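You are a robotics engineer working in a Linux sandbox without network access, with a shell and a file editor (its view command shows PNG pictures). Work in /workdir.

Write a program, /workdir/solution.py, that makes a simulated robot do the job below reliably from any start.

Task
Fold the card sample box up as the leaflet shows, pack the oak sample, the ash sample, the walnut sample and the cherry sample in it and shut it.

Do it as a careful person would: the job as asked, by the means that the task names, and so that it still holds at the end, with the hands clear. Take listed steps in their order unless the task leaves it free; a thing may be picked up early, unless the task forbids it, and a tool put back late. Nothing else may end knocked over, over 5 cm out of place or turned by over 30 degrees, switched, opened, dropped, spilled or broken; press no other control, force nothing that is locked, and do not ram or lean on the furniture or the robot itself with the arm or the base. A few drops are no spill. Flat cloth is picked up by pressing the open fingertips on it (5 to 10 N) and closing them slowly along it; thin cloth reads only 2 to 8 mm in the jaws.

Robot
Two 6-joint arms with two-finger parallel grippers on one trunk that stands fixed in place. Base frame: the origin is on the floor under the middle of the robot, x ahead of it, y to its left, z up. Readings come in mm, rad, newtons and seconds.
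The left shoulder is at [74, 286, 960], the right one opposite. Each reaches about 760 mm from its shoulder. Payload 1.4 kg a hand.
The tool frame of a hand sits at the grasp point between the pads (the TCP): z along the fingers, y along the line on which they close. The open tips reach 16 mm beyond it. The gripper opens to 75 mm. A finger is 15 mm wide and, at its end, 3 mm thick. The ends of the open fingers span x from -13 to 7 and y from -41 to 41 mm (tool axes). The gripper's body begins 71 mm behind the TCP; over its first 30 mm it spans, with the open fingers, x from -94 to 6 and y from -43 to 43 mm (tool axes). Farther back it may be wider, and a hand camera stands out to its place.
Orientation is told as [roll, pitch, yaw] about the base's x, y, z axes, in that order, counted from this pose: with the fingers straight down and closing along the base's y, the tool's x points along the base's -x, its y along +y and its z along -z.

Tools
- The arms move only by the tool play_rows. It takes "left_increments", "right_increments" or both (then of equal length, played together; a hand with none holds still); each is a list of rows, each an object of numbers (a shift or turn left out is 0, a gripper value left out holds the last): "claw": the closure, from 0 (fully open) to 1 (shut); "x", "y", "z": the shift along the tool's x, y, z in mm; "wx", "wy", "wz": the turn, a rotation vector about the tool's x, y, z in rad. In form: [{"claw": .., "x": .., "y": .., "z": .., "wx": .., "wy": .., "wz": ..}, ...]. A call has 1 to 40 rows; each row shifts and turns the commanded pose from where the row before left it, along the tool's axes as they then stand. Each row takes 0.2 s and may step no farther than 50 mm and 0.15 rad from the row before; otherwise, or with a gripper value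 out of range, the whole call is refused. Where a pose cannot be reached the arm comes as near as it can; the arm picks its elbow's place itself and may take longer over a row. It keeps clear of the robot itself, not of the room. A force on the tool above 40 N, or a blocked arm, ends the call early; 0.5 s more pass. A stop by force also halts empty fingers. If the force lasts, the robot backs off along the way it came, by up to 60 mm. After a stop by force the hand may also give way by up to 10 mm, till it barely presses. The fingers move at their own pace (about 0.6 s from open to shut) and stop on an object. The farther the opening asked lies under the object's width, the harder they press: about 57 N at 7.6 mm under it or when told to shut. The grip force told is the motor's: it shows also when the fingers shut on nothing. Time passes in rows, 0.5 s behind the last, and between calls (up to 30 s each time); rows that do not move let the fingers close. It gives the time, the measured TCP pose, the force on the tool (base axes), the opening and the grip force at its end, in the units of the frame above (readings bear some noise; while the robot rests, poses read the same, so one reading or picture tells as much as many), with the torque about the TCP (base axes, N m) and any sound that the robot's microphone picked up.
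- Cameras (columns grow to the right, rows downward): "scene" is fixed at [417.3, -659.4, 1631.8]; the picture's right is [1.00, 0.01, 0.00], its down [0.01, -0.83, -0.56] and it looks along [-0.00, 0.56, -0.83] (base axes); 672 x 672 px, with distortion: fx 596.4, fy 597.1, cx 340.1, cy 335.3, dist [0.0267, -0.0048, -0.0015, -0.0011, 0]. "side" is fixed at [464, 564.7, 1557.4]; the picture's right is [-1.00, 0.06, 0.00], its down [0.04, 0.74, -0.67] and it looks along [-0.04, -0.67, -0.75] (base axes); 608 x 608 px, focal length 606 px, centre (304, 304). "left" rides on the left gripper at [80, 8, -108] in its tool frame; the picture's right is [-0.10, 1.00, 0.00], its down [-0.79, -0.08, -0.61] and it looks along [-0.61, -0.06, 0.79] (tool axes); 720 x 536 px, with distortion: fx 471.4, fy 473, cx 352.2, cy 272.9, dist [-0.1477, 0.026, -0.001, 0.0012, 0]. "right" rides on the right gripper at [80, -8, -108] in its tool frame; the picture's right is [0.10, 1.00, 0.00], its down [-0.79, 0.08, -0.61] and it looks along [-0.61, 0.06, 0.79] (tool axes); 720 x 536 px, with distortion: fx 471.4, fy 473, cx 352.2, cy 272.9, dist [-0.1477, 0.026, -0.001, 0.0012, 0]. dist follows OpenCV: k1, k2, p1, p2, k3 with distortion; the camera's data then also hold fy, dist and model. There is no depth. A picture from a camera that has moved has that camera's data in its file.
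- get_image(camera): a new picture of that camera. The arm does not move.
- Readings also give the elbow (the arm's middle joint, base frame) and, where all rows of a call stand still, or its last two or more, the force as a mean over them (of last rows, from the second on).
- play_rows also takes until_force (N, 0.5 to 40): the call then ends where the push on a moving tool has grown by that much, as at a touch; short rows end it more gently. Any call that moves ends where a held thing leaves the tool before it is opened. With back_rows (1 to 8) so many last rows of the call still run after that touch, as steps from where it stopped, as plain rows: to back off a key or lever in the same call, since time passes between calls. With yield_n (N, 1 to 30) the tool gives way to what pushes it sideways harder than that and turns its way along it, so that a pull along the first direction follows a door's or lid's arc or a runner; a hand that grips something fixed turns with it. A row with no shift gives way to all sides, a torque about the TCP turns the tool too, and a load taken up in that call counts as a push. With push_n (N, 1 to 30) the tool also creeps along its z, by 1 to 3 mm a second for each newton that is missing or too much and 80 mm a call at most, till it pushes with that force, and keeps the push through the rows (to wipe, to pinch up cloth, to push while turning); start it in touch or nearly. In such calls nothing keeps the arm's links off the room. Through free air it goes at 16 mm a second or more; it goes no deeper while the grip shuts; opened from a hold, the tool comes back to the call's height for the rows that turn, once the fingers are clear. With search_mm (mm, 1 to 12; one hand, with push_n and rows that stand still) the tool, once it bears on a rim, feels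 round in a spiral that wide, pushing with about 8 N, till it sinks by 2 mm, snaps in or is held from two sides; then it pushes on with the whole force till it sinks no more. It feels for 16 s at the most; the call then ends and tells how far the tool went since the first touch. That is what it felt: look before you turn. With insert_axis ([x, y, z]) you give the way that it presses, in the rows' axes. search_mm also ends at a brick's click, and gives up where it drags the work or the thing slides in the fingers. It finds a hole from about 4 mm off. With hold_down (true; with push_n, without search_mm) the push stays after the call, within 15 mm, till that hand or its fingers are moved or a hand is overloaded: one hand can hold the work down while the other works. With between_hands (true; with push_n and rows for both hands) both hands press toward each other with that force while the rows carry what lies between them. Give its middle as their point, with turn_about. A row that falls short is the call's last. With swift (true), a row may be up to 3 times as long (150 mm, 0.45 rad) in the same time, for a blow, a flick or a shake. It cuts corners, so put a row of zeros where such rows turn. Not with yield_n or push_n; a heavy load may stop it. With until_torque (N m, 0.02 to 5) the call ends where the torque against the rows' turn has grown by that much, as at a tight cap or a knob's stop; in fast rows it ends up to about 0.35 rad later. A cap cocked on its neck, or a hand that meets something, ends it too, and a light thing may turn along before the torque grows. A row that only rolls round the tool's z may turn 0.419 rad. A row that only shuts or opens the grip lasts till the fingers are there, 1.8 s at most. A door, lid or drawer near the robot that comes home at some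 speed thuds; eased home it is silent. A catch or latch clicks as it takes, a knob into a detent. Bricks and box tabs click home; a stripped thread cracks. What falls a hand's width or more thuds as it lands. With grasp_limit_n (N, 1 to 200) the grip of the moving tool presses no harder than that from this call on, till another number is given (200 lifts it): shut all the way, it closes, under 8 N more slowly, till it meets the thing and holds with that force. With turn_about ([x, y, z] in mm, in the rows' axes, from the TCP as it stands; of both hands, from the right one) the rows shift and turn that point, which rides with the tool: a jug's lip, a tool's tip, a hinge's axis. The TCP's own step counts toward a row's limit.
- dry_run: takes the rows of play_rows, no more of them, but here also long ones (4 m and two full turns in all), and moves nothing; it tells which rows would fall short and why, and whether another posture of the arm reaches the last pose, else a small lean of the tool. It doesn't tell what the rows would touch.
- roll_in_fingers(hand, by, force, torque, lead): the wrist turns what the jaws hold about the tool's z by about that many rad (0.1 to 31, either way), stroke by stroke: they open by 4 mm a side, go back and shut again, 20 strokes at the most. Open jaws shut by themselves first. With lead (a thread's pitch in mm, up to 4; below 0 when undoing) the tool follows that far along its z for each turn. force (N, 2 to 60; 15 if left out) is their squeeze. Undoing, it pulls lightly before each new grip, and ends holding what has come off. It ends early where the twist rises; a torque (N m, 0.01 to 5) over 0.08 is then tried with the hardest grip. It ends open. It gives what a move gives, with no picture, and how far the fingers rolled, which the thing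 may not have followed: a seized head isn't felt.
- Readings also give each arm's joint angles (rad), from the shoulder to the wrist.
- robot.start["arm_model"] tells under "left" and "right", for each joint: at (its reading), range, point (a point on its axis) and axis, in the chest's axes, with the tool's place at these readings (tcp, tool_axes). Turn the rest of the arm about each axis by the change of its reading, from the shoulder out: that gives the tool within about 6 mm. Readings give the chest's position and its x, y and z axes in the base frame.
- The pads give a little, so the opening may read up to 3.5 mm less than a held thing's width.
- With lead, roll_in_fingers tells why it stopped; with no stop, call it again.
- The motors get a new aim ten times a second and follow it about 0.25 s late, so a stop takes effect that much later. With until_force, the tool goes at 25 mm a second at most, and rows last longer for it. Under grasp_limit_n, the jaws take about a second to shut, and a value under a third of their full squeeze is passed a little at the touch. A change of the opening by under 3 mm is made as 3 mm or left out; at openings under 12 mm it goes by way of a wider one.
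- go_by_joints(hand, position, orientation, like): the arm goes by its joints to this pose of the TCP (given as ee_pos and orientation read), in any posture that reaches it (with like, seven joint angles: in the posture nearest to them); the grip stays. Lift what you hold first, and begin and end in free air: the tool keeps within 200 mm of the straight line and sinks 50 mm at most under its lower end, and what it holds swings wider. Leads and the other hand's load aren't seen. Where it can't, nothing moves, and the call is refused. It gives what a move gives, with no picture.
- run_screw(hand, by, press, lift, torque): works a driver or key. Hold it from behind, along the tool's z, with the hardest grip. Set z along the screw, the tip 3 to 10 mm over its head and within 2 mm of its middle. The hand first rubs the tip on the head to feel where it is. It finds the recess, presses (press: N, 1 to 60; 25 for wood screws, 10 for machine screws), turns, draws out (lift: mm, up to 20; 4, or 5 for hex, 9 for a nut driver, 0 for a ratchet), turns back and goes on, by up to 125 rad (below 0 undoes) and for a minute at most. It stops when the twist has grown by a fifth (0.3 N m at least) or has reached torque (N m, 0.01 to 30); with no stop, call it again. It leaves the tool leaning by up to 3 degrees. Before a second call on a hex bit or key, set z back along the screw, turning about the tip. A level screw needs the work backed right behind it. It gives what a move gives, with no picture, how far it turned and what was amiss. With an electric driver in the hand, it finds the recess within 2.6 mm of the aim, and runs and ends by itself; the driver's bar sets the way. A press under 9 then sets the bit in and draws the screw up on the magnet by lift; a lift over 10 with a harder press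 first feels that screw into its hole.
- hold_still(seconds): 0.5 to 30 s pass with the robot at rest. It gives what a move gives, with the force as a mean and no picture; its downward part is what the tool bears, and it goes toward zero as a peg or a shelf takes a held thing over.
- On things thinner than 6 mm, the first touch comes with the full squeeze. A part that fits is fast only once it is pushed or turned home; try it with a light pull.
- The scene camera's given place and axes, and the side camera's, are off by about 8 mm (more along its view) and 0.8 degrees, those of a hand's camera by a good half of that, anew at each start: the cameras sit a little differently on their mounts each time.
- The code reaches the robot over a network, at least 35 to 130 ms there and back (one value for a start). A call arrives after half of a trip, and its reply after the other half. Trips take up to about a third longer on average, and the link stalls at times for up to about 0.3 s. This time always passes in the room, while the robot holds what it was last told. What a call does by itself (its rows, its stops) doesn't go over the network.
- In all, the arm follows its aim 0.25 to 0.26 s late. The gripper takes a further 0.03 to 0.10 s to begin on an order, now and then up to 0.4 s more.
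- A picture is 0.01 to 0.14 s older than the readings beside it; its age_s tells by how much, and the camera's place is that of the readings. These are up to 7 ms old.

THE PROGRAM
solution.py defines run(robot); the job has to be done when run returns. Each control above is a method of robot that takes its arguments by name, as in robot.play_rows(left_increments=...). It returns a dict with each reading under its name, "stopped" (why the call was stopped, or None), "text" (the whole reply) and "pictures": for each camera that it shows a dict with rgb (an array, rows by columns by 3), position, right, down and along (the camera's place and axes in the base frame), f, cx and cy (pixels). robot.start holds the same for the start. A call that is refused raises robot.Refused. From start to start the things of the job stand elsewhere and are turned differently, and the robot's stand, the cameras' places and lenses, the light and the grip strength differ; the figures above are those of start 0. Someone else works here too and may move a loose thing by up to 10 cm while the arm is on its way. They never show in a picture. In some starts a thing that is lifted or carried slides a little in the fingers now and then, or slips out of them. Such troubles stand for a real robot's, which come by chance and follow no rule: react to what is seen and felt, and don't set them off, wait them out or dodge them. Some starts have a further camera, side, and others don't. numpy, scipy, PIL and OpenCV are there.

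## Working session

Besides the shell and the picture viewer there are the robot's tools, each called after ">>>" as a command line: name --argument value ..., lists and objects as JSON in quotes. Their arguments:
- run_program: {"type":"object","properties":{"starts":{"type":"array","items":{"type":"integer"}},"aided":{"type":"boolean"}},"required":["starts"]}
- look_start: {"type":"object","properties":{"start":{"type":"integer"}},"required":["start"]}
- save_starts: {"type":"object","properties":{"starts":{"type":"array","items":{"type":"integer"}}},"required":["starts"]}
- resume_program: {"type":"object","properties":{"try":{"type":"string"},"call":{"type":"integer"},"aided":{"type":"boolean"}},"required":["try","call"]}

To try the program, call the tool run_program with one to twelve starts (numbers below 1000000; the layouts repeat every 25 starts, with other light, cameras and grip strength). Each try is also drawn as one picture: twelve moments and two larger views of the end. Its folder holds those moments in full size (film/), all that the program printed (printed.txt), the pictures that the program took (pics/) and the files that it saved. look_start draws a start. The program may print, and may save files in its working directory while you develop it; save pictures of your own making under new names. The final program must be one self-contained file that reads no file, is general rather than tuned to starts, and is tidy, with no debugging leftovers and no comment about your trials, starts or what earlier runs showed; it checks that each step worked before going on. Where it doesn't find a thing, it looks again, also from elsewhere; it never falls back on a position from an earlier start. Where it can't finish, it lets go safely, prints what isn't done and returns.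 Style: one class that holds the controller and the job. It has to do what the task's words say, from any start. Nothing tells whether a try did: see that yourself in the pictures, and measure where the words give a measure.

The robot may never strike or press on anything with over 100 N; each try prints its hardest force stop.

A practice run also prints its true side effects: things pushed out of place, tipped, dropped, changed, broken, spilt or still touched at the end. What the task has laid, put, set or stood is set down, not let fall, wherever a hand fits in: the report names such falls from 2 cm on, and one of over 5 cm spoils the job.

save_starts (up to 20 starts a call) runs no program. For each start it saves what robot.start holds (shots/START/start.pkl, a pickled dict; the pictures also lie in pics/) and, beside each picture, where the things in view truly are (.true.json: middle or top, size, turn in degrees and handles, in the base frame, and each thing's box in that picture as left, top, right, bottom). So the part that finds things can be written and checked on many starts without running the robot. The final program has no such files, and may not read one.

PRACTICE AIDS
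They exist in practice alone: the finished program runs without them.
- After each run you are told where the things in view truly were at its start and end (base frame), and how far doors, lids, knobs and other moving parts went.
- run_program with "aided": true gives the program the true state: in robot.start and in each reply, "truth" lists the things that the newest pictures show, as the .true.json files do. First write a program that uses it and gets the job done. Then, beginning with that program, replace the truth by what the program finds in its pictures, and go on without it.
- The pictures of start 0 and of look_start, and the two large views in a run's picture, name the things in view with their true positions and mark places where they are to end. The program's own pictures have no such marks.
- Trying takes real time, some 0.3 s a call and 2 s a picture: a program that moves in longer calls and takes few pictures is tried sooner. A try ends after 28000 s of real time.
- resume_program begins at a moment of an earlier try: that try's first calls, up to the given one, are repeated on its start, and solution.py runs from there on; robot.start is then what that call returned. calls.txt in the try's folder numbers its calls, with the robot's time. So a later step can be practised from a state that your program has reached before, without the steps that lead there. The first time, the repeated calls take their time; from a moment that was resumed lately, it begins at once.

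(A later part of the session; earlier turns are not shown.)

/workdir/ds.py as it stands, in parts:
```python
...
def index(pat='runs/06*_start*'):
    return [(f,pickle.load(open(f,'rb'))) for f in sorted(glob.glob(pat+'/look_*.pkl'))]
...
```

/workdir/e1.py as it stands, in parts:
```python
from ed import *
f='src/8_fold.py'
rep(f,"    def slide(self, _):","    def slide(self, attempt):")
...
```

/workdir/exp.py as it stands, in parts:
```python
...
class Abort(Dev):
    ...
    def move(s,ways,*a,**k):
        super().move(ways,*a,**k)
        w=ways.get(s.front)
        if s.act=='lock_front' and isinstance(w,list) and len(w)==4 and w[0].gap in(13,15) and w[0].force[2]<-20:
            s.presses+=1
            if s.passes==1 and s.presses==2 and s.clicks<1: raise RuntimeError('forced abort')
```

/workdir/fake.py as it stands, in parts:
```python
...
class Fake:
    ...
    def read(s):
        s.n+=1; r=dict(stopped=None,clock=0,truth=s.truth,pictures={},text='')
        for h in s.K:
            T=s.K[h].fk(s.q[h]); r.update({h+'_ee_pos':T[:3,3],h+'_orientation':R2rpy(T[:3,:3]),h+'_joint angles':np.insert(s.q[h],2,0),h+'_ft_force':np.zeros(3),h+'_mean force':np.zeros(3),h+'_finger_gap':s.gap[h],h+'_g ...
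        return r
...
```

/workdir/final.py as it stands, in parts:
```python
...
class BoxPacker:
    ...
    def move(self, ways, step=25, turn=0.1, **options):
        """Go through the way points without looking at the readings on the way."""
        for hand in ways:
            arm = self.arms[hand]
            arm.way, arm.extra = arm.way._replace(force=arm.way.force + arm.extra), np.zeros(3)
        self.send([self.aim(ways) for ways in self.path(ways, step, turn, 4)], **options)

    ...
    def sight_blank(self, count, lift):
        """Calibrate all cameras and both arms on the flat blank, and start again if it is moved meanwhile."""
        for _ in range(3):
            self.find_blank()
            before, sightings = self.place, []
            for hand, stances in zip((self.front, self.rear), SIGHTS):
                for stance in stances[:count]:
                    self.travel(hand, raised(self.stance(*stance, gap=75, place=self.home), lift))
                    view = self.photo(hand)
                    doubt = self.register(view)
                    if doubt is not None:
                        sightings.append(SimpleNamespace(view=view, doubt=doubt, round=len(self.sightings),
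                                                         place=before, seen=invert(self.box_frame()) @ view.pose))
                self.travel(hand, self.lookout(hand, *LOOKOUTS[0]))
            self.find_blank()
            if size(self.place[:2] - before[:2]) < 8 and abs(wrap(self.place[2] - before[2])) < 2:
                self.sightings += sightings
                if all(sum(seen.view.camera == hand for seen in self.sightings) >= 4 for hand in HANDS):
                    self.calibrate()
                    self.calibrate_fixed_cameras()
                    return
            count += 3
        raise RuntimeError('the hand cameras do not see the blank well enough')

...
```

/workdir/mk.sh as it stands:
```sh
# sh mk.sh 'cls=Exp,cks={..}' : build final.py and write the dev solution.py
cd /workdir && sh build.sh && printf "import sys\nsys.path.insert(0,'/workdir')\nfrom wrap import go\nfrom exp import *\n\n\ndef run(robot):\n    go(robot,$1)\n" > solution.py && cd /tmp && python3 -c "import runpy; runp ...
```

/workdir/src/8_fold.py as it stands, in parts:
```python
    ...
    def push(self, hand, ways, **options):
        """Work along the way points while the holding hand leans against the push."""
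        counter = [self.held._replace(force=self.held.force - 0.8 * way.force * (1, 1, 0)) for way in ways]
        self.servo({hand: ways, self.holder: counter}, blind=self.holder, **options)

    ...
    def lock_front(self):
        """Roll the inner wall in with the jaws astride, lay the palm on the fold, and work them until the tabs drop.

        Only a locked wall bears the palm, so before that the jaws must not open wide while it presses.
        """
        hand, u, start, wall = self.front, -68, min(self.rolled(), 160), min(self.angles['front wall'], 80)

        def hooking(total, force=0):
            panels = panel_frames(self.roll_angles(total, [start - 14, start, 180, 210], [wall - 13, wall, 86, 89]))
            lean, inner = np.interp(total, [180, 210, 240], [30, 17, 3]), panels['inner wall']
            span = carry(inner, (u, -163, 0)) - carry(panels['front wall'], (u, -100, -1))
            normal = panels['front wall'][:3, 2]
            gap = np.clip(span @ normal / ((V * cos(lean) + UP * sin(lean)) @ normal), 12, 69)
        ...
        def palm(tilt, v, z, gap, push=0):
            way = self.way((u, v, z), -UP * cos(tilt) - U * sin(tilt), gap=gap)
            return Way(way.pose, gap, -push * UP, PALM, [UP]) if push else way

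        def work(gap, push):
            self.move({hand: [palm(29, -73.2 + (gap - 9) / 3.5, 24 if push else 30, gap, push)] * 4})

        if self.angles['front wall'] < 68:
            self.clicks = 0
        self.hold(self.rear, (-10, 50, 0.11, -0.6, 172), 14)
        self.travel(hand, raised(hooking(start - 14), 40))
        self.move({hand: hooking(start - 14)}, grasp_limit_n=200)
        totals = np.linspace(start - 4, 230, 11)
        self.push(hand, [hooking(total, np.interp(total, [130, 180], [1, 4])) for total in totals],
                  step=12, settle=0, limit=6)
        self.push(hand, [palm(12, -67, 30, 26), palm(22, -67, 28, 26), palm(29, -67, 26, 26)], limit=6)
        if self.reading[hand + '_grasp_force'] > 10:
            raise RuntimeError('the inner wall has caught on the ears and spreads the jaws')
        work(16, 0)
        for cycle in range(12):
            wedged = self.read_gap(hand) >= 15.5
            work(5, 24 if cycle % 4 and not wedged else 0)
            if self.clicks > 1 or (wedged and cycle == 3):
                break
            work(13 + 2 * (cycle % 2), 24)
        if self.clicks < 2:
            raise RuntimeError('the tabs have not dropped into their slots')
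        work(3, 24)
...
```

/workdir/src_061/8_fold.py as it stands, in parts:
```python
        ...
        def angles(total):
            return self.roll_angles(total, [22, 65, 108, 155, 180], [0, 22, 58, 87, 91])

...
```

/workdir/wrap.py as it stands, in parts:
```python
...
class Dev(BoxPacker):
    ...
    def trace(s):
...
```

```bash
cd /workdir; cat wrap.py; grep -n "def right_sides" -B10 -A10 final.py
```

```text
"""dev wrapper round final.BoxPacker: truth logging/override, trace, checkpoints"""
import os,re,pickle,shutil,time,traceback,copy
os.environ['OMP_NUM_THREADS']=os.environ['OPENBLAS_NUM_THREADS']='1'
import numpy as np,cv2
cv2.setNumThreads(1)
import final
from final import *
np.set_printoptions(precision=1,suppress=True,linewidth=200)
SHORT={n:''.join(w[0] for w in n.split()) for n in HINGES}; SHORT.update({'far side':'fs','flap':'flap','lid':'lid','far wing':'Fw','near wing':'Nw'})
I=lambda v:str(np.round(v).astype(int).tolist()).replace(' ','')
def tname(n,mirror):
    far,near=('right','left')[::mirror]
    return {'flap':'lid flap'}.get(n,n.replace('wing','lid wing').replace('far',far).replace('near',near))
class Proxy:
    def __init__(s,robot): s.r=robot; s.start=robot.start; s.Refused=robot.Refused; s.T={}; s.seen=set(); s.calls=0; s.dev=None; s.note(robot.start)
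    def note(s,r):
        for l in r.get('text','').split('\n'):
            if re.search('sound|click|hear|thud|micro',l): print('   SOUND',s.calls,l[:150],[k for k in r if 'hear' in k])
        if r.get('stopped') or any('reach' in k for k in r): print('   STOP',s.calls,r.get('stopped'),[(k,r[k]) for k in r if 'reach' in k],r.get('text','')[:200].replace('\n','/'))
        if 'truth' not in r: return
        s.seen=set()
        for t in r['truth']:
            n=t['name'].replace('card sample box','').strip(); o=s.T.get(n); s.T[n]=t; s.seen.add(n)
            if o and (n=='' or 'sample' in n) and s.dev and size(np.subtract(o['centre'],t['centre']))>20 and s.dev.act not in('slide','transfer'): print('   JUMP',n or 'box',I(o['centre']),I(t['centre']),'call',s.calls,s.dev.act)
    def __getattr__(s,name):
        def call(**kw):
            r=getattr(s.r,name)(**kw); s.calls+=1; s.note(r)
            if s.dev and 'left_ee_pos' in r: s.dev.reading=r; s.dev.trace()
            if name=='get_image': r['pictures'][kw['camera']]['call']=s.calls
            return r
        return call
class Dev(BoxPacker):
    vision=False; adopt=False; fake=False; stop=None; act=''
    def __init__(s,robot,ck=None):
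        p=Proxy(robot); s.G=np.eye(4); s.count=0; s.skip=0; s.depth=0; s.looks=0; s.t0=time.time()
        if ck:
            o=pickle.load(open(ck,'rb')); p.T,p.calls=o.pop('T'),o.pop('calls'); p.start=dict(robot.start,pictures=o.pop('cams')); s.lifts=dict.fromkeys(HINGES,0); s.__dict__.update(o); s.skip=s.count+(4 if int(ck.split('runs/')[1][:3])<=68 else 0); s.count=0; s.t0=time.time()
            s.robot=p; s.troubles=(RuntimeError,robot.Refused); print('resumed at call',p.calls)
            if 'left_ee_pos' in robot.start and not s.fake and not s.adopt: assert np.allclose(robot.start['left_ee_pos'],s.reading['left_ee_pos'],atol=3),'wrong checkpoint'
        else: super().__init__(p)
        p.dev=s
        if not s.fake: shutil.copy('/workdir/final.py','final_used.py')
    def true_place(s):
        T=s.robot.T; b=T['']; a=np.radians(b['yaw']); c=complex(*b['centre'][:2]); seen=s.robot.seen
        pv={'left side':(-91.6,0),'right side':(91.6,0),'front wall':(0,-76.6),'back wall':(0,76.6)}; flat=lambda n:n in seen and abs(T[n]['now'])<3
        if flat('back wall'): pv['lid']=(0,124.5)
        if flat('back wall') and flat('lid'): pv['lid flap']=(0,267.6)
        if flat('front wall'): pv['wall top']=(0,-124.5)
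        A=np.array([complex(*p) for n,p in pv.items() if n in seen]+[0]); Z=np.array([complex(*T[n]['pivot'][:2]) for n in pv if n in seen]+[c])
        if len(A)>=4: a=np.angle(((Z-Z.mean())*np.conj(A-A.mean())).sum()); c=Z.mean()-A.mean()*np.exp(1j*a)
        return s.mine(np.array([c.real,c.imag,np.degrees(a)+90]))
    def mine(s,p): return np.r_[carry(s.G,[p[0],p[1],0])[:2],wrap(p[2]+np.degrees(np.arctan2(s.G[1,0],s.G[0,0])))]
    def true_angles(s): return {n:float(s.robot.T.get(tname(n,s.mirror),{}).get('now',0)) for n in HINGES}
    def true_sample(s,w): t=s.robot.T[w+' sample']; return s.mine([*t['centre'][:2],t['yaw']-90])
    def ang(s,A,seen=False): return ' '.join('%s=%.0f'%(SHORT[n],a) for n,a in A.items() if abs(a)>1.5 and (not seen or tname(n,s.mirror) in s.robot.seen))
    def trace(s):
        if s.fake or '' not in s.robot.T or not all(hasattr(a,'way') for a in s.arms.values()): return
        B=s.box_frame(); o=[]
        for h in(s.front,s.rear):
            a=s.arms[h]; w=a.way; T=s.true_pose(h); q=s.read_joints(h); J=s.jacobian(h,q,w.at)[1][:3]/1000
            F=np.linalg.lstsq(J.T/(STIFFNESS*FRICTION)[:,None],(a.sent_joints-q)/FRICTION,rcond=None)[0]; R=B[:3,:3].T
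            o.append('p%s e%s F%s w%s g%.0f/%.0f'%(I(carry(invert(B),carry(w.pose,w.at))),I(R@(carry(T,w.at)-carry(w.pose,w.at))),I(R@F),I(R@(w.force+a.extra)),s.read_gap(h),s.reading[h+'_grasp_force']))
        p=s.true_place()
        with open('trace.txt','a') as f: print(s.robot.calls,s.act,'|',' | '.join(o),'| box',I(np.r_[carry(invert(B),[*p[:2],0])[:2],wrap(p[2]-s.place[2])]),s.robot.T[''].get('tilt') or '',s.ang(s.true_angles(),True),file=f)
    def survey(s):
        if s.skip: return
        super().survey()
        print('edge %d home %s'%(s.table_edge,I(s.home)))
        s.count=0; s.save('survey')
    def find_samples(s,woods):
        if s.count+1<=s.skip and not s.depth: return
        super().find_samples(woods)
        if '' in s.robot.T: print('samples err',[I(np.r_[(p-s.true_sample(w))[:2],wrap((p-s.true_sample(w))[2])]) for w,p in s.samples.items() if w in woods and w+' sample' in s.robot.T])
    def sight_blank(s,*a):
        if a[0]==6: return super().sight_blank(*a)
        s.count+=1
        if s.count<=s.skip: return
        s.act='sight'; super().sight_blank(*a); s.save('sighted')
    def calibrate_fixed_cameras(s):
        n=s.robot.calls; super().calibrate_fixed_cameras(); print('edge trusted',s.trusted,s.robot.calls-n)
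    def calibrate(s):
        super().calibrate(); o=''
        if '' in s.robot.T: s.G=np.eye(4); p=s.true_place(); s.G=s.box_frame()@invert(s.box_frame(p)); o='place err %s'%(s.place-p)
        for h in HANDS:
            E=np.array([difference(x.view.pose,s.camera_pose(x.view)) for x in s.sightings if x.view.camera==h]); o+=' | %s n%d res %s cam %s'%(h[0],len(E),np.median(abs(E[:,:3]),0),s.arms[h].error[12:15])
        print('calib',o)
        pickle.dump([(s.light(x.view),x.doubt,x.seen,x.round,x.place) for x in s.sightings],open('sightings.pkl','wb'))
    @staticmethod
    def light(v): return SimpleNamespace(**{k:x for k,x in vars(v).items() if k not in('colour','card','brown','lens')},lens={k:x for k,x in v.lens.items() if k!='rgb'})
    def track(s,views,hinges):
        if '' not in s.robot.T:
            s.looks+=1; pr=(s.place.copy(),dict(s.angles)); r=super().track(views,hinges); A=s.angles
            pickle.dump(dict(views=[s.light(v) for v in views],colour=s.table_colour,prior=pr,true=(s.place,dict(A)),hinges=hinges,mirror=s.mirror,doing=s.doing,act=s.act,home=s.home,packed=set(s.packed)),open('look_%02d.pkl'%s.looks,'wb'))
            print('%d %s> %s %s | %.2f'%(s.robot.calls,s.act,I(np.r_[(s.place-s.home)[:2],wrap(s.place[2]-s.home[2])]),' '.join('%s=%.0f'%(SHORT[n],a) for n,a in A.items() if abs(a-pr[1][n])>3),r)); return r
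        place,A=s.true_place(),s.true_angles(); s.looks+=1
        pickle.dump(dict(views=[s.light(v) for v in views],colour=s.table_colour,prior=(s.place.copy(),dict(s.angles)),true=(place,A),hinges=hinges,mirror=s.mirror,doing=s.doing,act=s.act,home=s.home,packed=set(s.packed)),open('look_%02d.pkl'%s.looks,'wb'))
        ch={n:a for n,a in A.items() if abs(a-s.told.get(n,0))>2.5} if hasattr(s,'told') else A; s.told=A
        o='%d %s> %s %s'%(s.robot.calls,s.act,I(np.r_[(place-s.home)[:2],wrap(place[2]-s.home[2])]),' '.join('%s=%.0f'%(SHORT[n],a) for n,a in ch.items() if abs(a)>1.5 or hasattr(s,'first')))
        s.first=1
        if s.vision:
            r=super().track(views,hinges); e=np.r_[(s.place-place)[:2],wrap(s.place[2]-place[2])]
            o+=' |%s%s %s'%(' SHARE %.2f'%r if r<.84 else '',' ERR %s'%e if size(e[:2])>2.5 or abs(e[2])>.9 else '',' '.join('%s%+.0f'%(SHORT[n],s.angles[n]-a) for n,a in A.items() if abs(s.angles[n]-a)>5))
        else: s.place,s.angles,r=place,A,1
        print(o); return r
    def still_there(s,h,w,*a):
        sp=s.spot; got=[]; s.spot=lambda *b:(got.append(sp(*b)),got[-1])[1]; e=s.samples[w].copy()
        try: r=super().still_there(h,w,*a)
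        finally: del s.spot
        if not s.fake and got[0][1] is not None and w+' sample' in s.robot.T: d=got[0][1]-s.true_sample(w); print('  S',s.robot.calls,w,'%.2f'%got[0][0],'err',I(np.r_[d[:2],wrap(d[2])]),'moved',I((got[0][1]-e)[:2]),r)
        return r
    def label_area(s,view,u,v):
        r=super().label_area(view,u,v)
        if not s.fake and '' in s.robot.T:
            B=invert(s.box_frame()); P=[carry(B,[*s.true_sample(w)[:2],TABLE])[:2] for w in WOODS if w+' sample' in s.robot.T]
            print('  L',s.robot.calls,' '.join('%s%s%.2f'%('*' if b==v else '','full' if any(size(p-(u,b))<22 for p in P) else 'empty',super(Dev,s).label_area(view,u,b)) for b,_ in SLOTS),'| other u',' '.join('%s%.2f'%('full' if any(size(p-(-u,b))<22 for p in P) else 'empty',super(Dev,s).label_area(view,-u,b)) for b,_ in SLOTS))
        return r
    def step(s,doing,*a,**k):
        if s.depth: return super().step(doing,*a,**k)
        s.count+=1
        if s.count<=s.skip: return
        if s.stop and s.stop in doing: raise KeyboardInterrupt
        s.depth=1; n=s.robot.calls
        try: super().step(doing,*a,**k)
        finally: s.depth=0
        if s.robot.calls>n: s.save(doing)
    def save(s,doing):
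        if s.fake: return
        o={k:v for k,v in s.__dict__.items() if k not in('robot','troubles')}; o['reading']={k:v for k,v in s.reading.items() if k!='pictures'}
        o['sightings']=[SimpleNamespace(**dict(vars(x),view=s.light(x.view))) for x in s.sightings]
        if doing=='survey': o['count']=1e-9
        pickle.dump(dict(o,T=s.robot.T,calls=s.robot.calls,cams=dict.fromkeys(s.robot.start['pictures'])),open('ck_%04d.pkl'%s.robot.calls,'wb'))
        with open('steps.txt','a') as f: print(s.robot.calls,doing,'%.0fs'%(time.time()-s.t0),file=f)
    def back_off(s):
        print('   back_off at call',s.robot.calls,s.act); super().back_off()
def _tag(name):
    def f(s,*a,**k):
        s.act=name; return getattr(super(Dev,s),name)(*a,**k)
    setattr(Dev,name,f)
for n in 'slide pinch fold_side fold_ear right_side raise_front push_front lock_front fold_wing fold_flap break_back raise_back lay_lid shut transfer hover peer'.split(): _tag(n)
def go(robot,cks=None,cls=None,**kw):
    st=int(re.search(r'start(\d+)',os.getcwd()).group(1)) if 'start' in os.getcwd() else -1; ck=(cks or {}).get(st)
    for k,v in kw.items(): setattr(Dev,k,v)
    import sys; out=sys.stdout; sys.stdout=open('log.txt','w',buffering=1)
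    Dev.st=st; s=(cls or Dev)(robot,ck and '/workdir/runs/%03d_start%d/ck_%04d.pkl'%(ck[0],st,ck[1]))
    try: s.finish()
    except KeyboardInterrupt: print('stop')
    except Exception: print(traceback.format_exc()[-1200:])
    print('calls',s.robot.calls,'real %.0f s cpu %.0f s'%(time.time()-s.t0,time.process_time())); sys.stdout=out; print(s.doing)
1717-        if self.lid_turn() < 18:
1718-            self.crease('flap', 20)
1719-            self.bring_home()
1720-        creased = self.angles['back wall'] > max(10, self.angles['lid']) or (attempt % 2 and self.lid_turn() > 8)
1721-        (self.raise_back if creased else self.break_back)(attempt)
1722-
1723-    def set_upright(self, sign):
1724-        self.bend(f'setting the {SIDES[sign]} side upright', [SIDES[sign] + ' side'], 79,
1725-                  lambda attempt: self.right_side(sign, 96 + 3 * attempt))
1726-
1727:    def right_sides(self):
1728-        for sign in SIDES:
1729-            self.set_upright(sign)
1730-
1731-    def fold_back_wall(self):
1732-        self.step('raising the back wall', lambda: self.angles['back wall'] > 24, self.stand_back_wall,
1733-                  lambda: self.look(BACK), tries=7)
1734-
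1735-    def fold_lid(self):
1736-        """Fold the back wall, then the lid's wings and flap against the table, and stand the lid up again."""
1737-        self.crease('far wing', 9)
```

```bash
cd /workdir; grep -n "STOP 844" runs/101_start719/log.txt | cut -c1-400; sed -n '840,848p' runs/101_start719/calls.txt | cut -c1-300; grep -n "def play" -A42 final.py | head -120; grep -n "def move" -A30 final.py;  grep -n "def resync" -A14 final.py; awk '$1>=899 && $1<=976' runs/101_start719/trace.txt | grep lock_front | awk -F'|' '{print $1"|"$2"|"$4}' | sed 's/ w\[[^]]*\]//; s/ F\[[^]]*\]//; s/ lock_front//; s/ .be=[0-9]*//g; s/box \[[^]]*\]//' | grep "p\[-68" | awk 'NR<=8 || (NR>=28 && NR<=42)'
```

```text
40:   STOP 844 stopped in row 2 (right hand): the force on the tool passed its limit at 40 N (the readings are from after the stop); the commanded pose is now the measured one [] clock: 1363.2/left_ee_pos: [374.5, -48.2, 758.4]/left_orientation: [-0.532, -0.127, 0.044]/left_ft_force: [1.1, -0.2, 0.4]/left_moment: [-0.17, 0.01, 0.01]/left_finger_gap: 0.0/left_grasp_force: 41.0/
840 1356.6 s play_rows
841 1358.2 s play_rows
842 1360.0 s play_rows
843 1362.4 s play_rows
844 1363.2 s play_rows
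845 1364.0 s go_by_joints
846 1364.8 s go_by_joints
847 1366.8 s play_rows
848 1368.8 s play_rows
486:    def move(self, ways, step=25, turn=0.1, **options):
487-        """Go through the way points without looking at the readings on the way."""
488-        for hand in ways:
489-            arm = self.arms[hand]
490-            arm.way, arm.extra = arm.way._replace(force=arm.way.force + arm.extra), np.zeros(3)
491-        self.send([self.aim(ways) for ways in self.path(ways, step, turn, 4)], **options)
492-
493-    def travel(self, hand, way):
494-        """Go to a hover pose by the joints, so that the wrist takes the short way, and over the box, not through it."""
495-        arm, corners = self.arms[hand], self.corners()
496-
497-        def lifted(way, level=TABLE):
498-            below = corners[size(corners[:, :2] - tip_of(way)[:2]) < 120, 2].max(initial=TABLE + SAMPLE[2])
499-            return at_least(way, max(level, below + 35))
500-
501-        first, last = lifted(arm.way), lifted(way)
502-        start, goal = self.solve(hand, first, arm.wanted)[0], self.solve(hand, last)[0]
503-        count = int((abs(goal - start) / [1, 1, 1, 2, 2, 2]).max() / 0.06) + 2
504-        levels = np.linspace(tip_of(first)[2], tip_of(last)[2], count)
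505-        route = [lifted(Way(self.corrected(hand, joints, self.gravity(hand, joints), arm.error), way.gap), level)
506-                 for joints, level in zip(np.linspace(start, goal, count), levels)]
507-        self.move({hand: [first] + route[1:-1] + [last, way]}, step=45, turn=0.2)
508-
509-    def working_point(self, hand):
510-        """Where the point that the hand works with truly is."""
511-        return carry(self.true_pose(hand), self.arms[hand].way.at)
512-
513-    def correct(self, hand, limit):
514-        """Add to the hand's force what it takes to bring its working point home; tell the miss."""
515-        arm = self.arms[hand]
516-        miss = carry(arm.way.pose, arm.way.at) - self.working_point(hand)
402:    def resync(self, hand):
403-        """Forget all plans and forces, and go on from where the hand is."""
404-        arm = self.arms[hand]
405-        arm.sent_joints = arm.wanted = self.read_joints(hand)
406-        self.anchor(hand)
407-        arm.way, arm.extra, arm.rubbing = Way(self.true_pose(hand)), np.zeros(3), np.zeros(6)
408-
409-    def anchor(self, hand):
410-        """Command the hand to where it is, so that the relative rows start from a known pose; tell the old aim."""
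411-        arm, pose, joints = self.arms[hand], self.read_pose(hand), self.read_joints(hand)
412-        with suppress(self.robot.Refused):
413-            self.reading = self.robot.go_by_joints(
414-                hand=hand, position=list(pose[:3, 3]), orientation=list(self.reading[hand + '_orientation']),
415-                like=list(self.reading[hand + '_joint angles']))
416-        old_aim, arm.sent_pose, arm.sent_joints = arm.sent_joints, pose, joints
899 | p[-68,-47,41] e[-1,1,3] g35/10 |   fw=88 wt=18 iw=96 fs=83 ffe=91 ns=92 nfe=114
900 | p[-68,-47,39] e[-1,2,5] g35/10 |   fw=88 wt=18 iw=97 fs=83 ffe=91 ns=92 nfe=113
901 | p[-68,-49,38] e[-2,3,6] g33/21 |   fw=91 wt=5 iw=108 fs=83 ffe=91 ns=92 nfe=113
902 | p[-68,-50,36] e[-2,4,8] g33/19 |   fw=91 wt=5 iw=109 fs=83 ffe=93 ns=92 nfe=113
903 | p[-68,-51,34] e[-2,5,10] g33/27 |   fw=91 wt=5 iw=109 fs=83 ffe=93 ns=92 nfe=113
904 | p[-68,-53,33] e[-2,6,11] g32/26 |   fw=91 wt=5 iw=109 fs=83 ffe=93 ns=92 nfe=112
905 | p[-68,-56,32] e[-2,6,11] g32/30 |   fw=91 wt=6 iw=109 fs=83 ffe=93 ns=92 nfe=112
906 | p[-68,-58,31] e[-1,6,12] g32/29 |   fw=91 wt=6 iw=109 fs=83 ffe=93 ns=92 nfe=112
939 | p[-68,-50,58] e[-1,-5,-3] g42/1 |   fw=69 wt=24 iw=86 fs=83 ffe=90 ns=83 nfe=99
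940 | p[-68,-46,55] e[-1,-5,0] g42/2 |   fw=73 wt=24 iw=86 fs=84 ffe=96 ns=84 nfe=104
941 | p[-68,-46,51] e[-1,-3,2] g40/4 |   fw=78 wt=24 iw=86 fs=85 ffe=100 ns=86 nfe=110
942 | p[-68,-46,47] e[-1,-1,3] g38/5 |   fw=83 wt=23 iw=88 fs=87 ffe=105 ns=89 nfe=115
943 | p[-68,-47,43] e[-1,0,4] g35/3 |   fw=86 wt=22 iw=91 fs=89 ffe=106 ns=92 nfe=116
944 | p[-68,-48,39] e[-2,1,7] g34/10 |   fw=87 wt=17 iw=96 fs=83 ffe=92 ns=92 nfe=116
945 | p[-68,-50,38] e[-2,3,8] g33/15 |   fw=88 wt=11 iw=102 fs=83 ffe=91 ns=92 nfe=116
946 | p[-68,-51,36] e[-2,4,10] g33/14 |   fw=89 wt=11 iw=102 fs=83 ffe=91 ns=92 nfe=116
947 | p[-68,-52,35] e[-2,5,11] g32/26 |   fw=90 wt=2 iw=110 fs=83 ffe=91 ns=92 nfe=116
948 | p[-68,-54,33] e[-2,6,12] g32/26 |   fw=90 wt=2 iw=110 fs=83 ffe=91 ns=92 nfe=116
949 | p[-68,-56,32] e[-2,6,13] g32/24 |   fw=91 iw=110 fs=83 ffe=91 ns=92 nfe=116
950 | p[-68,-59,31] e[-2,6,13] g31/23 |   fw=91 iw=110 fs=83 ffe=93 ns=92 nfe=115
951 | p[-68,-62,31] e[-2,6,14] g31/22 |   fw=91 wt=2 iw=110 fs=83 ffe=93 ns=92 nfe=115
952 | p[-68,-64,30] e[-1,6,15] g31/22 |   fw=91 wt=3 iw=110 fs=83 ffe=93 ns=92 nfe=115
953 | p[-68,-67,30] e[-1,6,15] g31/22 |   fw=91 wt=3 iw=109 fs=83 ffe=93 ns=92 nfe=115
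```

```bash
cd /workdir; cat > r10.py <<'E'
import glob,re,numpy as np
O=[]
for f in sorted(glob.glob('runs/0[6-9]*/trace.txt')+glob.glob('runs/1*/trace.txt')):
    if int(f[5:8])<64: continue
    R=[]
    for l in open(f):
        if ' lock_front ' not in l: continue
        p=l.split('|'); m=re.match(r' p(\[.*?\]) e(\[.*?\]) F(\[.*?\]) w(\[.*?\]) g(\d+)/(-?\d+)',p[1]); P,e,F,w=(eval(x) for x in m.groups()[:4])
        A=dict(re.findall(r'(\w+)=(-?\d+)',p[3])); R.append((int(l.split()[0]),P,e,int(m.group(5)),int(m.group(6)),int(A.get('wt',0)),w))
    # last call of hooking: first call whose p z<=33 and v in -55..-50
    last=-99
    for k,r in enumerate(R):
        if r[1][0]==-68 and r[1][1]<=-54 and r[1][2]<=35 and R[k-1][1][0]==-68 and R[k-1][1][1]>-54 and r[0]-last>15:
            last=r[0]; S=R[k-2:k+2]
            O.append((max(x[4] for x in S),'%s call %d '%(f[5:-10].replace('_start',':'),r[0])+' '.join('%s g%d/%d wt%d;'%(x[1][1:],x[3],x[4],x[5]) for x in S)))
O.sort(); print(len(O)); print('\n'.join(o[1] for o in O[-16:]))
E
python3 r10.py; grep -n "def servo" -A48 final.py; grep -n "719" -l runs/09*_start719/printed.txt; cat runs/09*_start719/printed.txt | cut -c1-200
```

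```text
93
094:504 call 766 [-50, 39] g31/1 wt10; [-52, 36] g28/7 wt12; [-54, 33] g27/12 wt14; [-57, 32] g27/2 wt12;
101:229 call 718 [-50, 39] g31/2 wt11; [-52, 36] g27/12 wt14; [-54, 33] g28/3 wt12; [-54, 33] g25/3 wt12;
074:229 call 791 [-50, 39] g32/1 wt14; [-52, 36] g28/13 wt15; [-54, 33] g27/4 wt13; [-54, 33] g25/3 wt13;
066:9 call 654 [-50, 39] g30/2 wt7; [-52, 36] g28/15 wt0; [-54, 33] g27/10 wt3; [-57, 32] g24/3 wt6;
094:508 call 704 [-50, 39] g31/1 wt10; [-52, 36] g26/20 wt13; [-54, 33] g26/8 wt13; [-54, 33] g25/7 wt13;
101:719 call 948 [-51, 36] g33/14 wt11; [-52, 35] g32/26 wt2; [-54, 33] g32/26 wt2; [-56, 32] g32/24 wt0;
101:719 call 905 [-51, 34] g33/27 wt5; [-53, 33] g32/26 wt5; [-56, 32] g32/30 wt6; [-58, 31] g32/29 wt6;
101:522 call 740 [-50, 33] g33/28 wt-8; [-52, 32] g33/26 wt-8; [-55, 31] g32/33 wt-16; [-58, 31] g32/33 wt-14;
100:522 call 724 [-51, 34] g33/27 wt-12; [-52, 32] g33/28 wt-12; [-55, 31] g32/34 wt-17; [-58, 31] g32/34 wt-12;
076:41 call 753 [-50, 39] g31/1 wt9; [-52, 36] g24/43 wt15; [-54, 33] g26/3 wt16; [-57, 32] g26/4 wt14;
081:505 call 741 [-50, 39] g31/0 wt9; [-52, 36] g25/44 wt13; [-54, 33] g27/3 wt12; [-54, 33] g24/8 wt11;
100:229 call 825 [-50, 33] g35/30 wt-9; [-52, 32] g34/29 wt-9; [-55, 31] g34/47 wt-14; [-58, 31] g34/46 wt-12;
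101:719 call 779 [-50, 33] g34/26 wt-10; [-51, 31] g34/25 wt-10; [-54, 31] g33/47 wt-20; [-58, 30] g33/47 wt-18;
100:216 call 813 [-50, 33] g35/34 wt-13; [-52, 32] g35/32 wt-13; [-55, 31] g34/52 wt-20; [-58, 31] g34/51 wt-18;
100:719 call 807 [-50, 33] g34/27 wt-7; [-52, 32] g34/25 wt-7; [-55, 31] g32/52 wt-17; [-58, 31] g32/32 wt-13;
101:216 call 809 [-50, 33] g34/34 wt-10; [-52, 32] g34/34 wt-10; [-55, 31] g34/53 wt-15; [-58, 30] g34/53 wt-13;
525:    def servo(self, ways, step=6, settle=3, limit=10, blind=None):
526-        """Go through the way points in short calls, correcting all hands but `blind` after each."""
527-        def advance(goals):
528-            self.send([self.aim(goals)], 10)
529-            return max(self.correct(hand, limit) for hand in goals if hand != blind)
530-
531-        for goals in self.path(ways, step, 0.06, 6):
532-            miss = advance(goals)
533-        for _ in range(settle):
534-            if miss > 1.5:
535-                miss = advance(goals)
536-
537-    def back_off(self):
538-        """After a stop: put a carried sample back, ease the jaws, draw the fingers out and lift both hands."""
539-        for hand in HANDS:
540-            self.resync(hand)
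541-        for hand in sorted(HANDS, key=lambda hand: hand == self.holder):
542-            way_back = self.way_back.pop(hand, None)
543-            if way_back and self.read_gap(hand) > 30:
544-                self.travel(hand, raised(way_back, 30))
545-                self.servo({hand: way_back})
546-            way, gap = self.arms[hand].way, self.read_gap(hand)
547-            if tip_of(way)[2] < TABLE + 170:
548-                eased = way._replace(gap=min(75, gap + 14) if gap > 2 else 0)
549-                drawn = eased._replace(pose=way.pose @ frame(origin=-50 * UP))
550-                self.move({hand: [eased] * 3 + [drawn, raised(drawn, 50)]}, grasp_limit_n=200)
551-        self.holder = None
552-
553-    # ------------------------------------------------------------------ pictures
554-
555-    def photo(self, camera):
556-        """A new picture with the best known pose of its camera, and maps of what its pixels show."""
557-        lens = self.robot.get_image(camera=camera)['pictures'][camera]
558-        view = SimpleNamespace(camera=camera, lens=lens)
559-        view.told = frame_of([lens['right'], lens['down'], lens['along']], lens['position'])
560-        if camera in HANDS:
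561-            view.joints = self.read_joints(camera)
562-            view.torque = self.gravity(camera, view.joints)
563-            view.mount = invert(self.chain(camera, view.joints)[0]) @ view.told
564-        view.pose = self.camera_pose(view)
565-        self.read_colours(view)
566-        return view
567-
568-    def camera_pose(self, view, error=None):
569-        if view.camera not in HANDS:
570-            return view.told @ self.fixed_cameras[view.camera]
571-        error = self.arms[view.camera].error if error is None else error
572-        return self.corrected(view.camera, view.joints, view.torque, error) @ view.mount @ nudge(error[12:18])
573-
Stopped while rolling the inner wall in: stopped in row 2 (right hand): the force on the tool passed its limit at 76 N (the readings are from after the stop); the commanded pose is now the measured on
The box is folded, packed and shut.
start stopped None
   right [325.8, -178.8, 794.6] [0.071, 0.576, 0.136] F [12.0, 2.4, 30.4] gap 12.2 53.0 [0.311, 0.979, 0.0, 1.396, 1.325, 1.405, 0.148]
   left [370.5, -37.3, 753.7] [-0.485, -0.119, 0.013] F [-1.2, -0.5, 12.9] gap 0.0 0.1 [0.658, 0.801, 0.0, 1.752, 0.188, 1.265, 0.703]
      {'name': 'card sample box'}
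      {'name': 'card sample box inside'}
      {'name': 'card sample box left front ear', 'now': 90.1}
      {'name': 'card sample box back wall', 'now': 0.0}
      {'name': 'card sample box left back ear', 'now': 88.1}
      {'name': 'card sample box wall top', 'now': 0.1}
      {'name': 'card sample box inner wall', 'now': 133.7}
      {'name': 'card sample box front wall', 'now': 90.6}
      {'name': 'card sample box right back ear', 'now': 80.2}
      {'name': 'card sample box left side', 'now': 86.2}
      {'name': 'card sample box right side', 'now': 92.0}
      {'name': 'card sample box right front ear', 'now': 96.2}
open 15 stopped stopped in row 2 (right hand): the force on the tool passed its limit at 78 N (the readings are from after the stop); the commanded pose is now the measured one
   right [317.0, -177.4, 799.5] [0.085, 0.613, 0.143] F [2.4, 0.4, 1.8] gap 22.5 1.3 [0.316, 0.976, 0.0, 1.408, 1.351, 1.388, 0.145]
   left [372.6, -45.1, 759.2] [-0.529, -0.121, 0.014] F [-0.3, -0.2, -0.5] gap 0.0 0.0 [0.658, 0.799, 0.0, 1.751, 0.161, 1.234, 0.714]
      {'name': 'card sample box'}
      {'name': 'card sample box inside'}
      {'name': 'card sample box left front ear', 'now': 89.1}
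      {'name': 'card sample box back wall', 'now': -0.0}
      {'name': 'card sample box left back ear', 'now': 88.1}
      {'name': 'card sample box wall top', 'now': 16.2}
      {'name': 'card sample box inner wall', 'now': 111.6}
      {'name': 'card sample box front wall', 'now': 85.1}
      {'name': 'card sample box right back ear', 'now': 80.2}
      {'name': 'card sample box left side', 'now': 86.7}
      {'name': 'card sample box right side', 'now': 86.7}
      {'name': 'card sample box right front ear', 'now': 89.1}
```

```bash
cd /workdir; python3 - <<'E'
p='src/8_fold.py'; s=open(p).read()
a=s[s.index("        totals = np.linspace(start - 4, 230, 11)\n"):s.index("        work(16, 0)\n")]
b="""        for _ in range(3):
            totals = np.linspace(start - 4, 230, 11)
            self.push(hand, [hooking(total, np.interp(total, [130, 180], [1, 4])) for total in totals],
                      step=12, settle=0, limit=6)
            self.push(hand, [palm(12, -67, 30, 26), palm(22, -67, 28, 26), palm(29, -67, 26, 26)], limit=6)
            if self.reading[hand + '_grasp_force'] < 10:
                break
            start, wall, self.angles['wall top'] = 160, 89, 0
            self.move({hand: [hooking(total) for total in (220, 200, 180, 160, 160)]})
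        else:
            raise RuntimeError('the inner wall catches on the ears')
"""
s=s.replace(a,b)
a="""        Only a locked wall bears the palm, so before that the jaws must not open wide while it presses.
"""
b="""        An inner wall that has caught on the ears spreads the jaws; it is let up again, so that they spring back.
"""+a
assert a in s
open(p,'w').write(s.replace(a,b))
p='exp.py'; s=open(p).read()
s=s.replace("s.passes==1 and s.presses==2 and s.clicks<1","s.passes==1 and s.presses==(1 if s.st==229 else 2) and s.clicks<1")
open(p,'w').write(s)
E
sh mk.sh "cls=Abort,vision=True,stop='creasing the far wing'"; grep -n "def lock_front" -A58 final.py | tail -36; awk 'length>120' final.py | wc -l
```

```text
ok
1474-
1475-        if self.angles['front wall'] < 68:
1476-            self.clicks = 0
1477-        self.hold(self.rear, (-10, 50, 0.11, -0.6, 172), 14)
1478-        self.travel(hand, raised(hooking(start - 14), 40))
1479-        self.move({hand: hooking(start - 14)}, grasp_limit_n=200)
1480-        for _ in range(3):
1481-            totals = np.linspace(start - 4, 230, 11)
1482-            self.push(hand, [hooking(total, np.interp(total, [130, 180], [1, 4])) for total in totals],
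1483-                      step=12, settle=0, limit=6)
1484-            self.push(hand, [palm(12, -67, 30, 26), palm(22, -67, 28, 26), palm(29, -67, 26, 26)], limit=6)
1485-            if self.reading[hand + '_grasp_force'] < 10:
1486-                break
1487-            start, wall, self.angles['wall top'] = 160, 89, 0
1488-            self.move({hand: [hooking(total) for total in (220, 200, 180, 160, 160)]})
1489-        else:
1490-            raise RuntimeError('the inner wall catches on the ears')
1491-        work(16, 0)
1492-        for cycle in range(12):
1493-            wedged = self.read_gap(hand) >= 15.5
1494-            work(5, 24 if cycle % 4 and not wedged else 0)
1495-            if self.clicks > 1 or (wedged and cycle == 3):
1496-                break
1497-            work(13 + 2 * (cycle % 2), 24)
1498-        if self.clicks < 2:
1499-            raise RuntimeError('the tabs have not dropped into their slots')
1500-        work(3, 24)
1501-        work(17, 28)
1502-        self.move({hand: [palm(29, -73, 24, 40, 24)] * 3 + [palm(29, -73, 26, 40), palm(20, -73, 80, 40)]})
1503-        self.let_go(hand)
1504-
1505-    def fold_wing(self, sign, top):
1506-        self.hold(self.front, (-33, 147, 0.17, 0.4, 137) if sign > 0 else (45, 172, 0.35, 0.71, 189), 21)
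1507-        self.fold(self.rear, SIDES[sign] + ' wing', 24, top, 29, 4.5)
1508-
1509-    def fold_flap(self, top):
0
```

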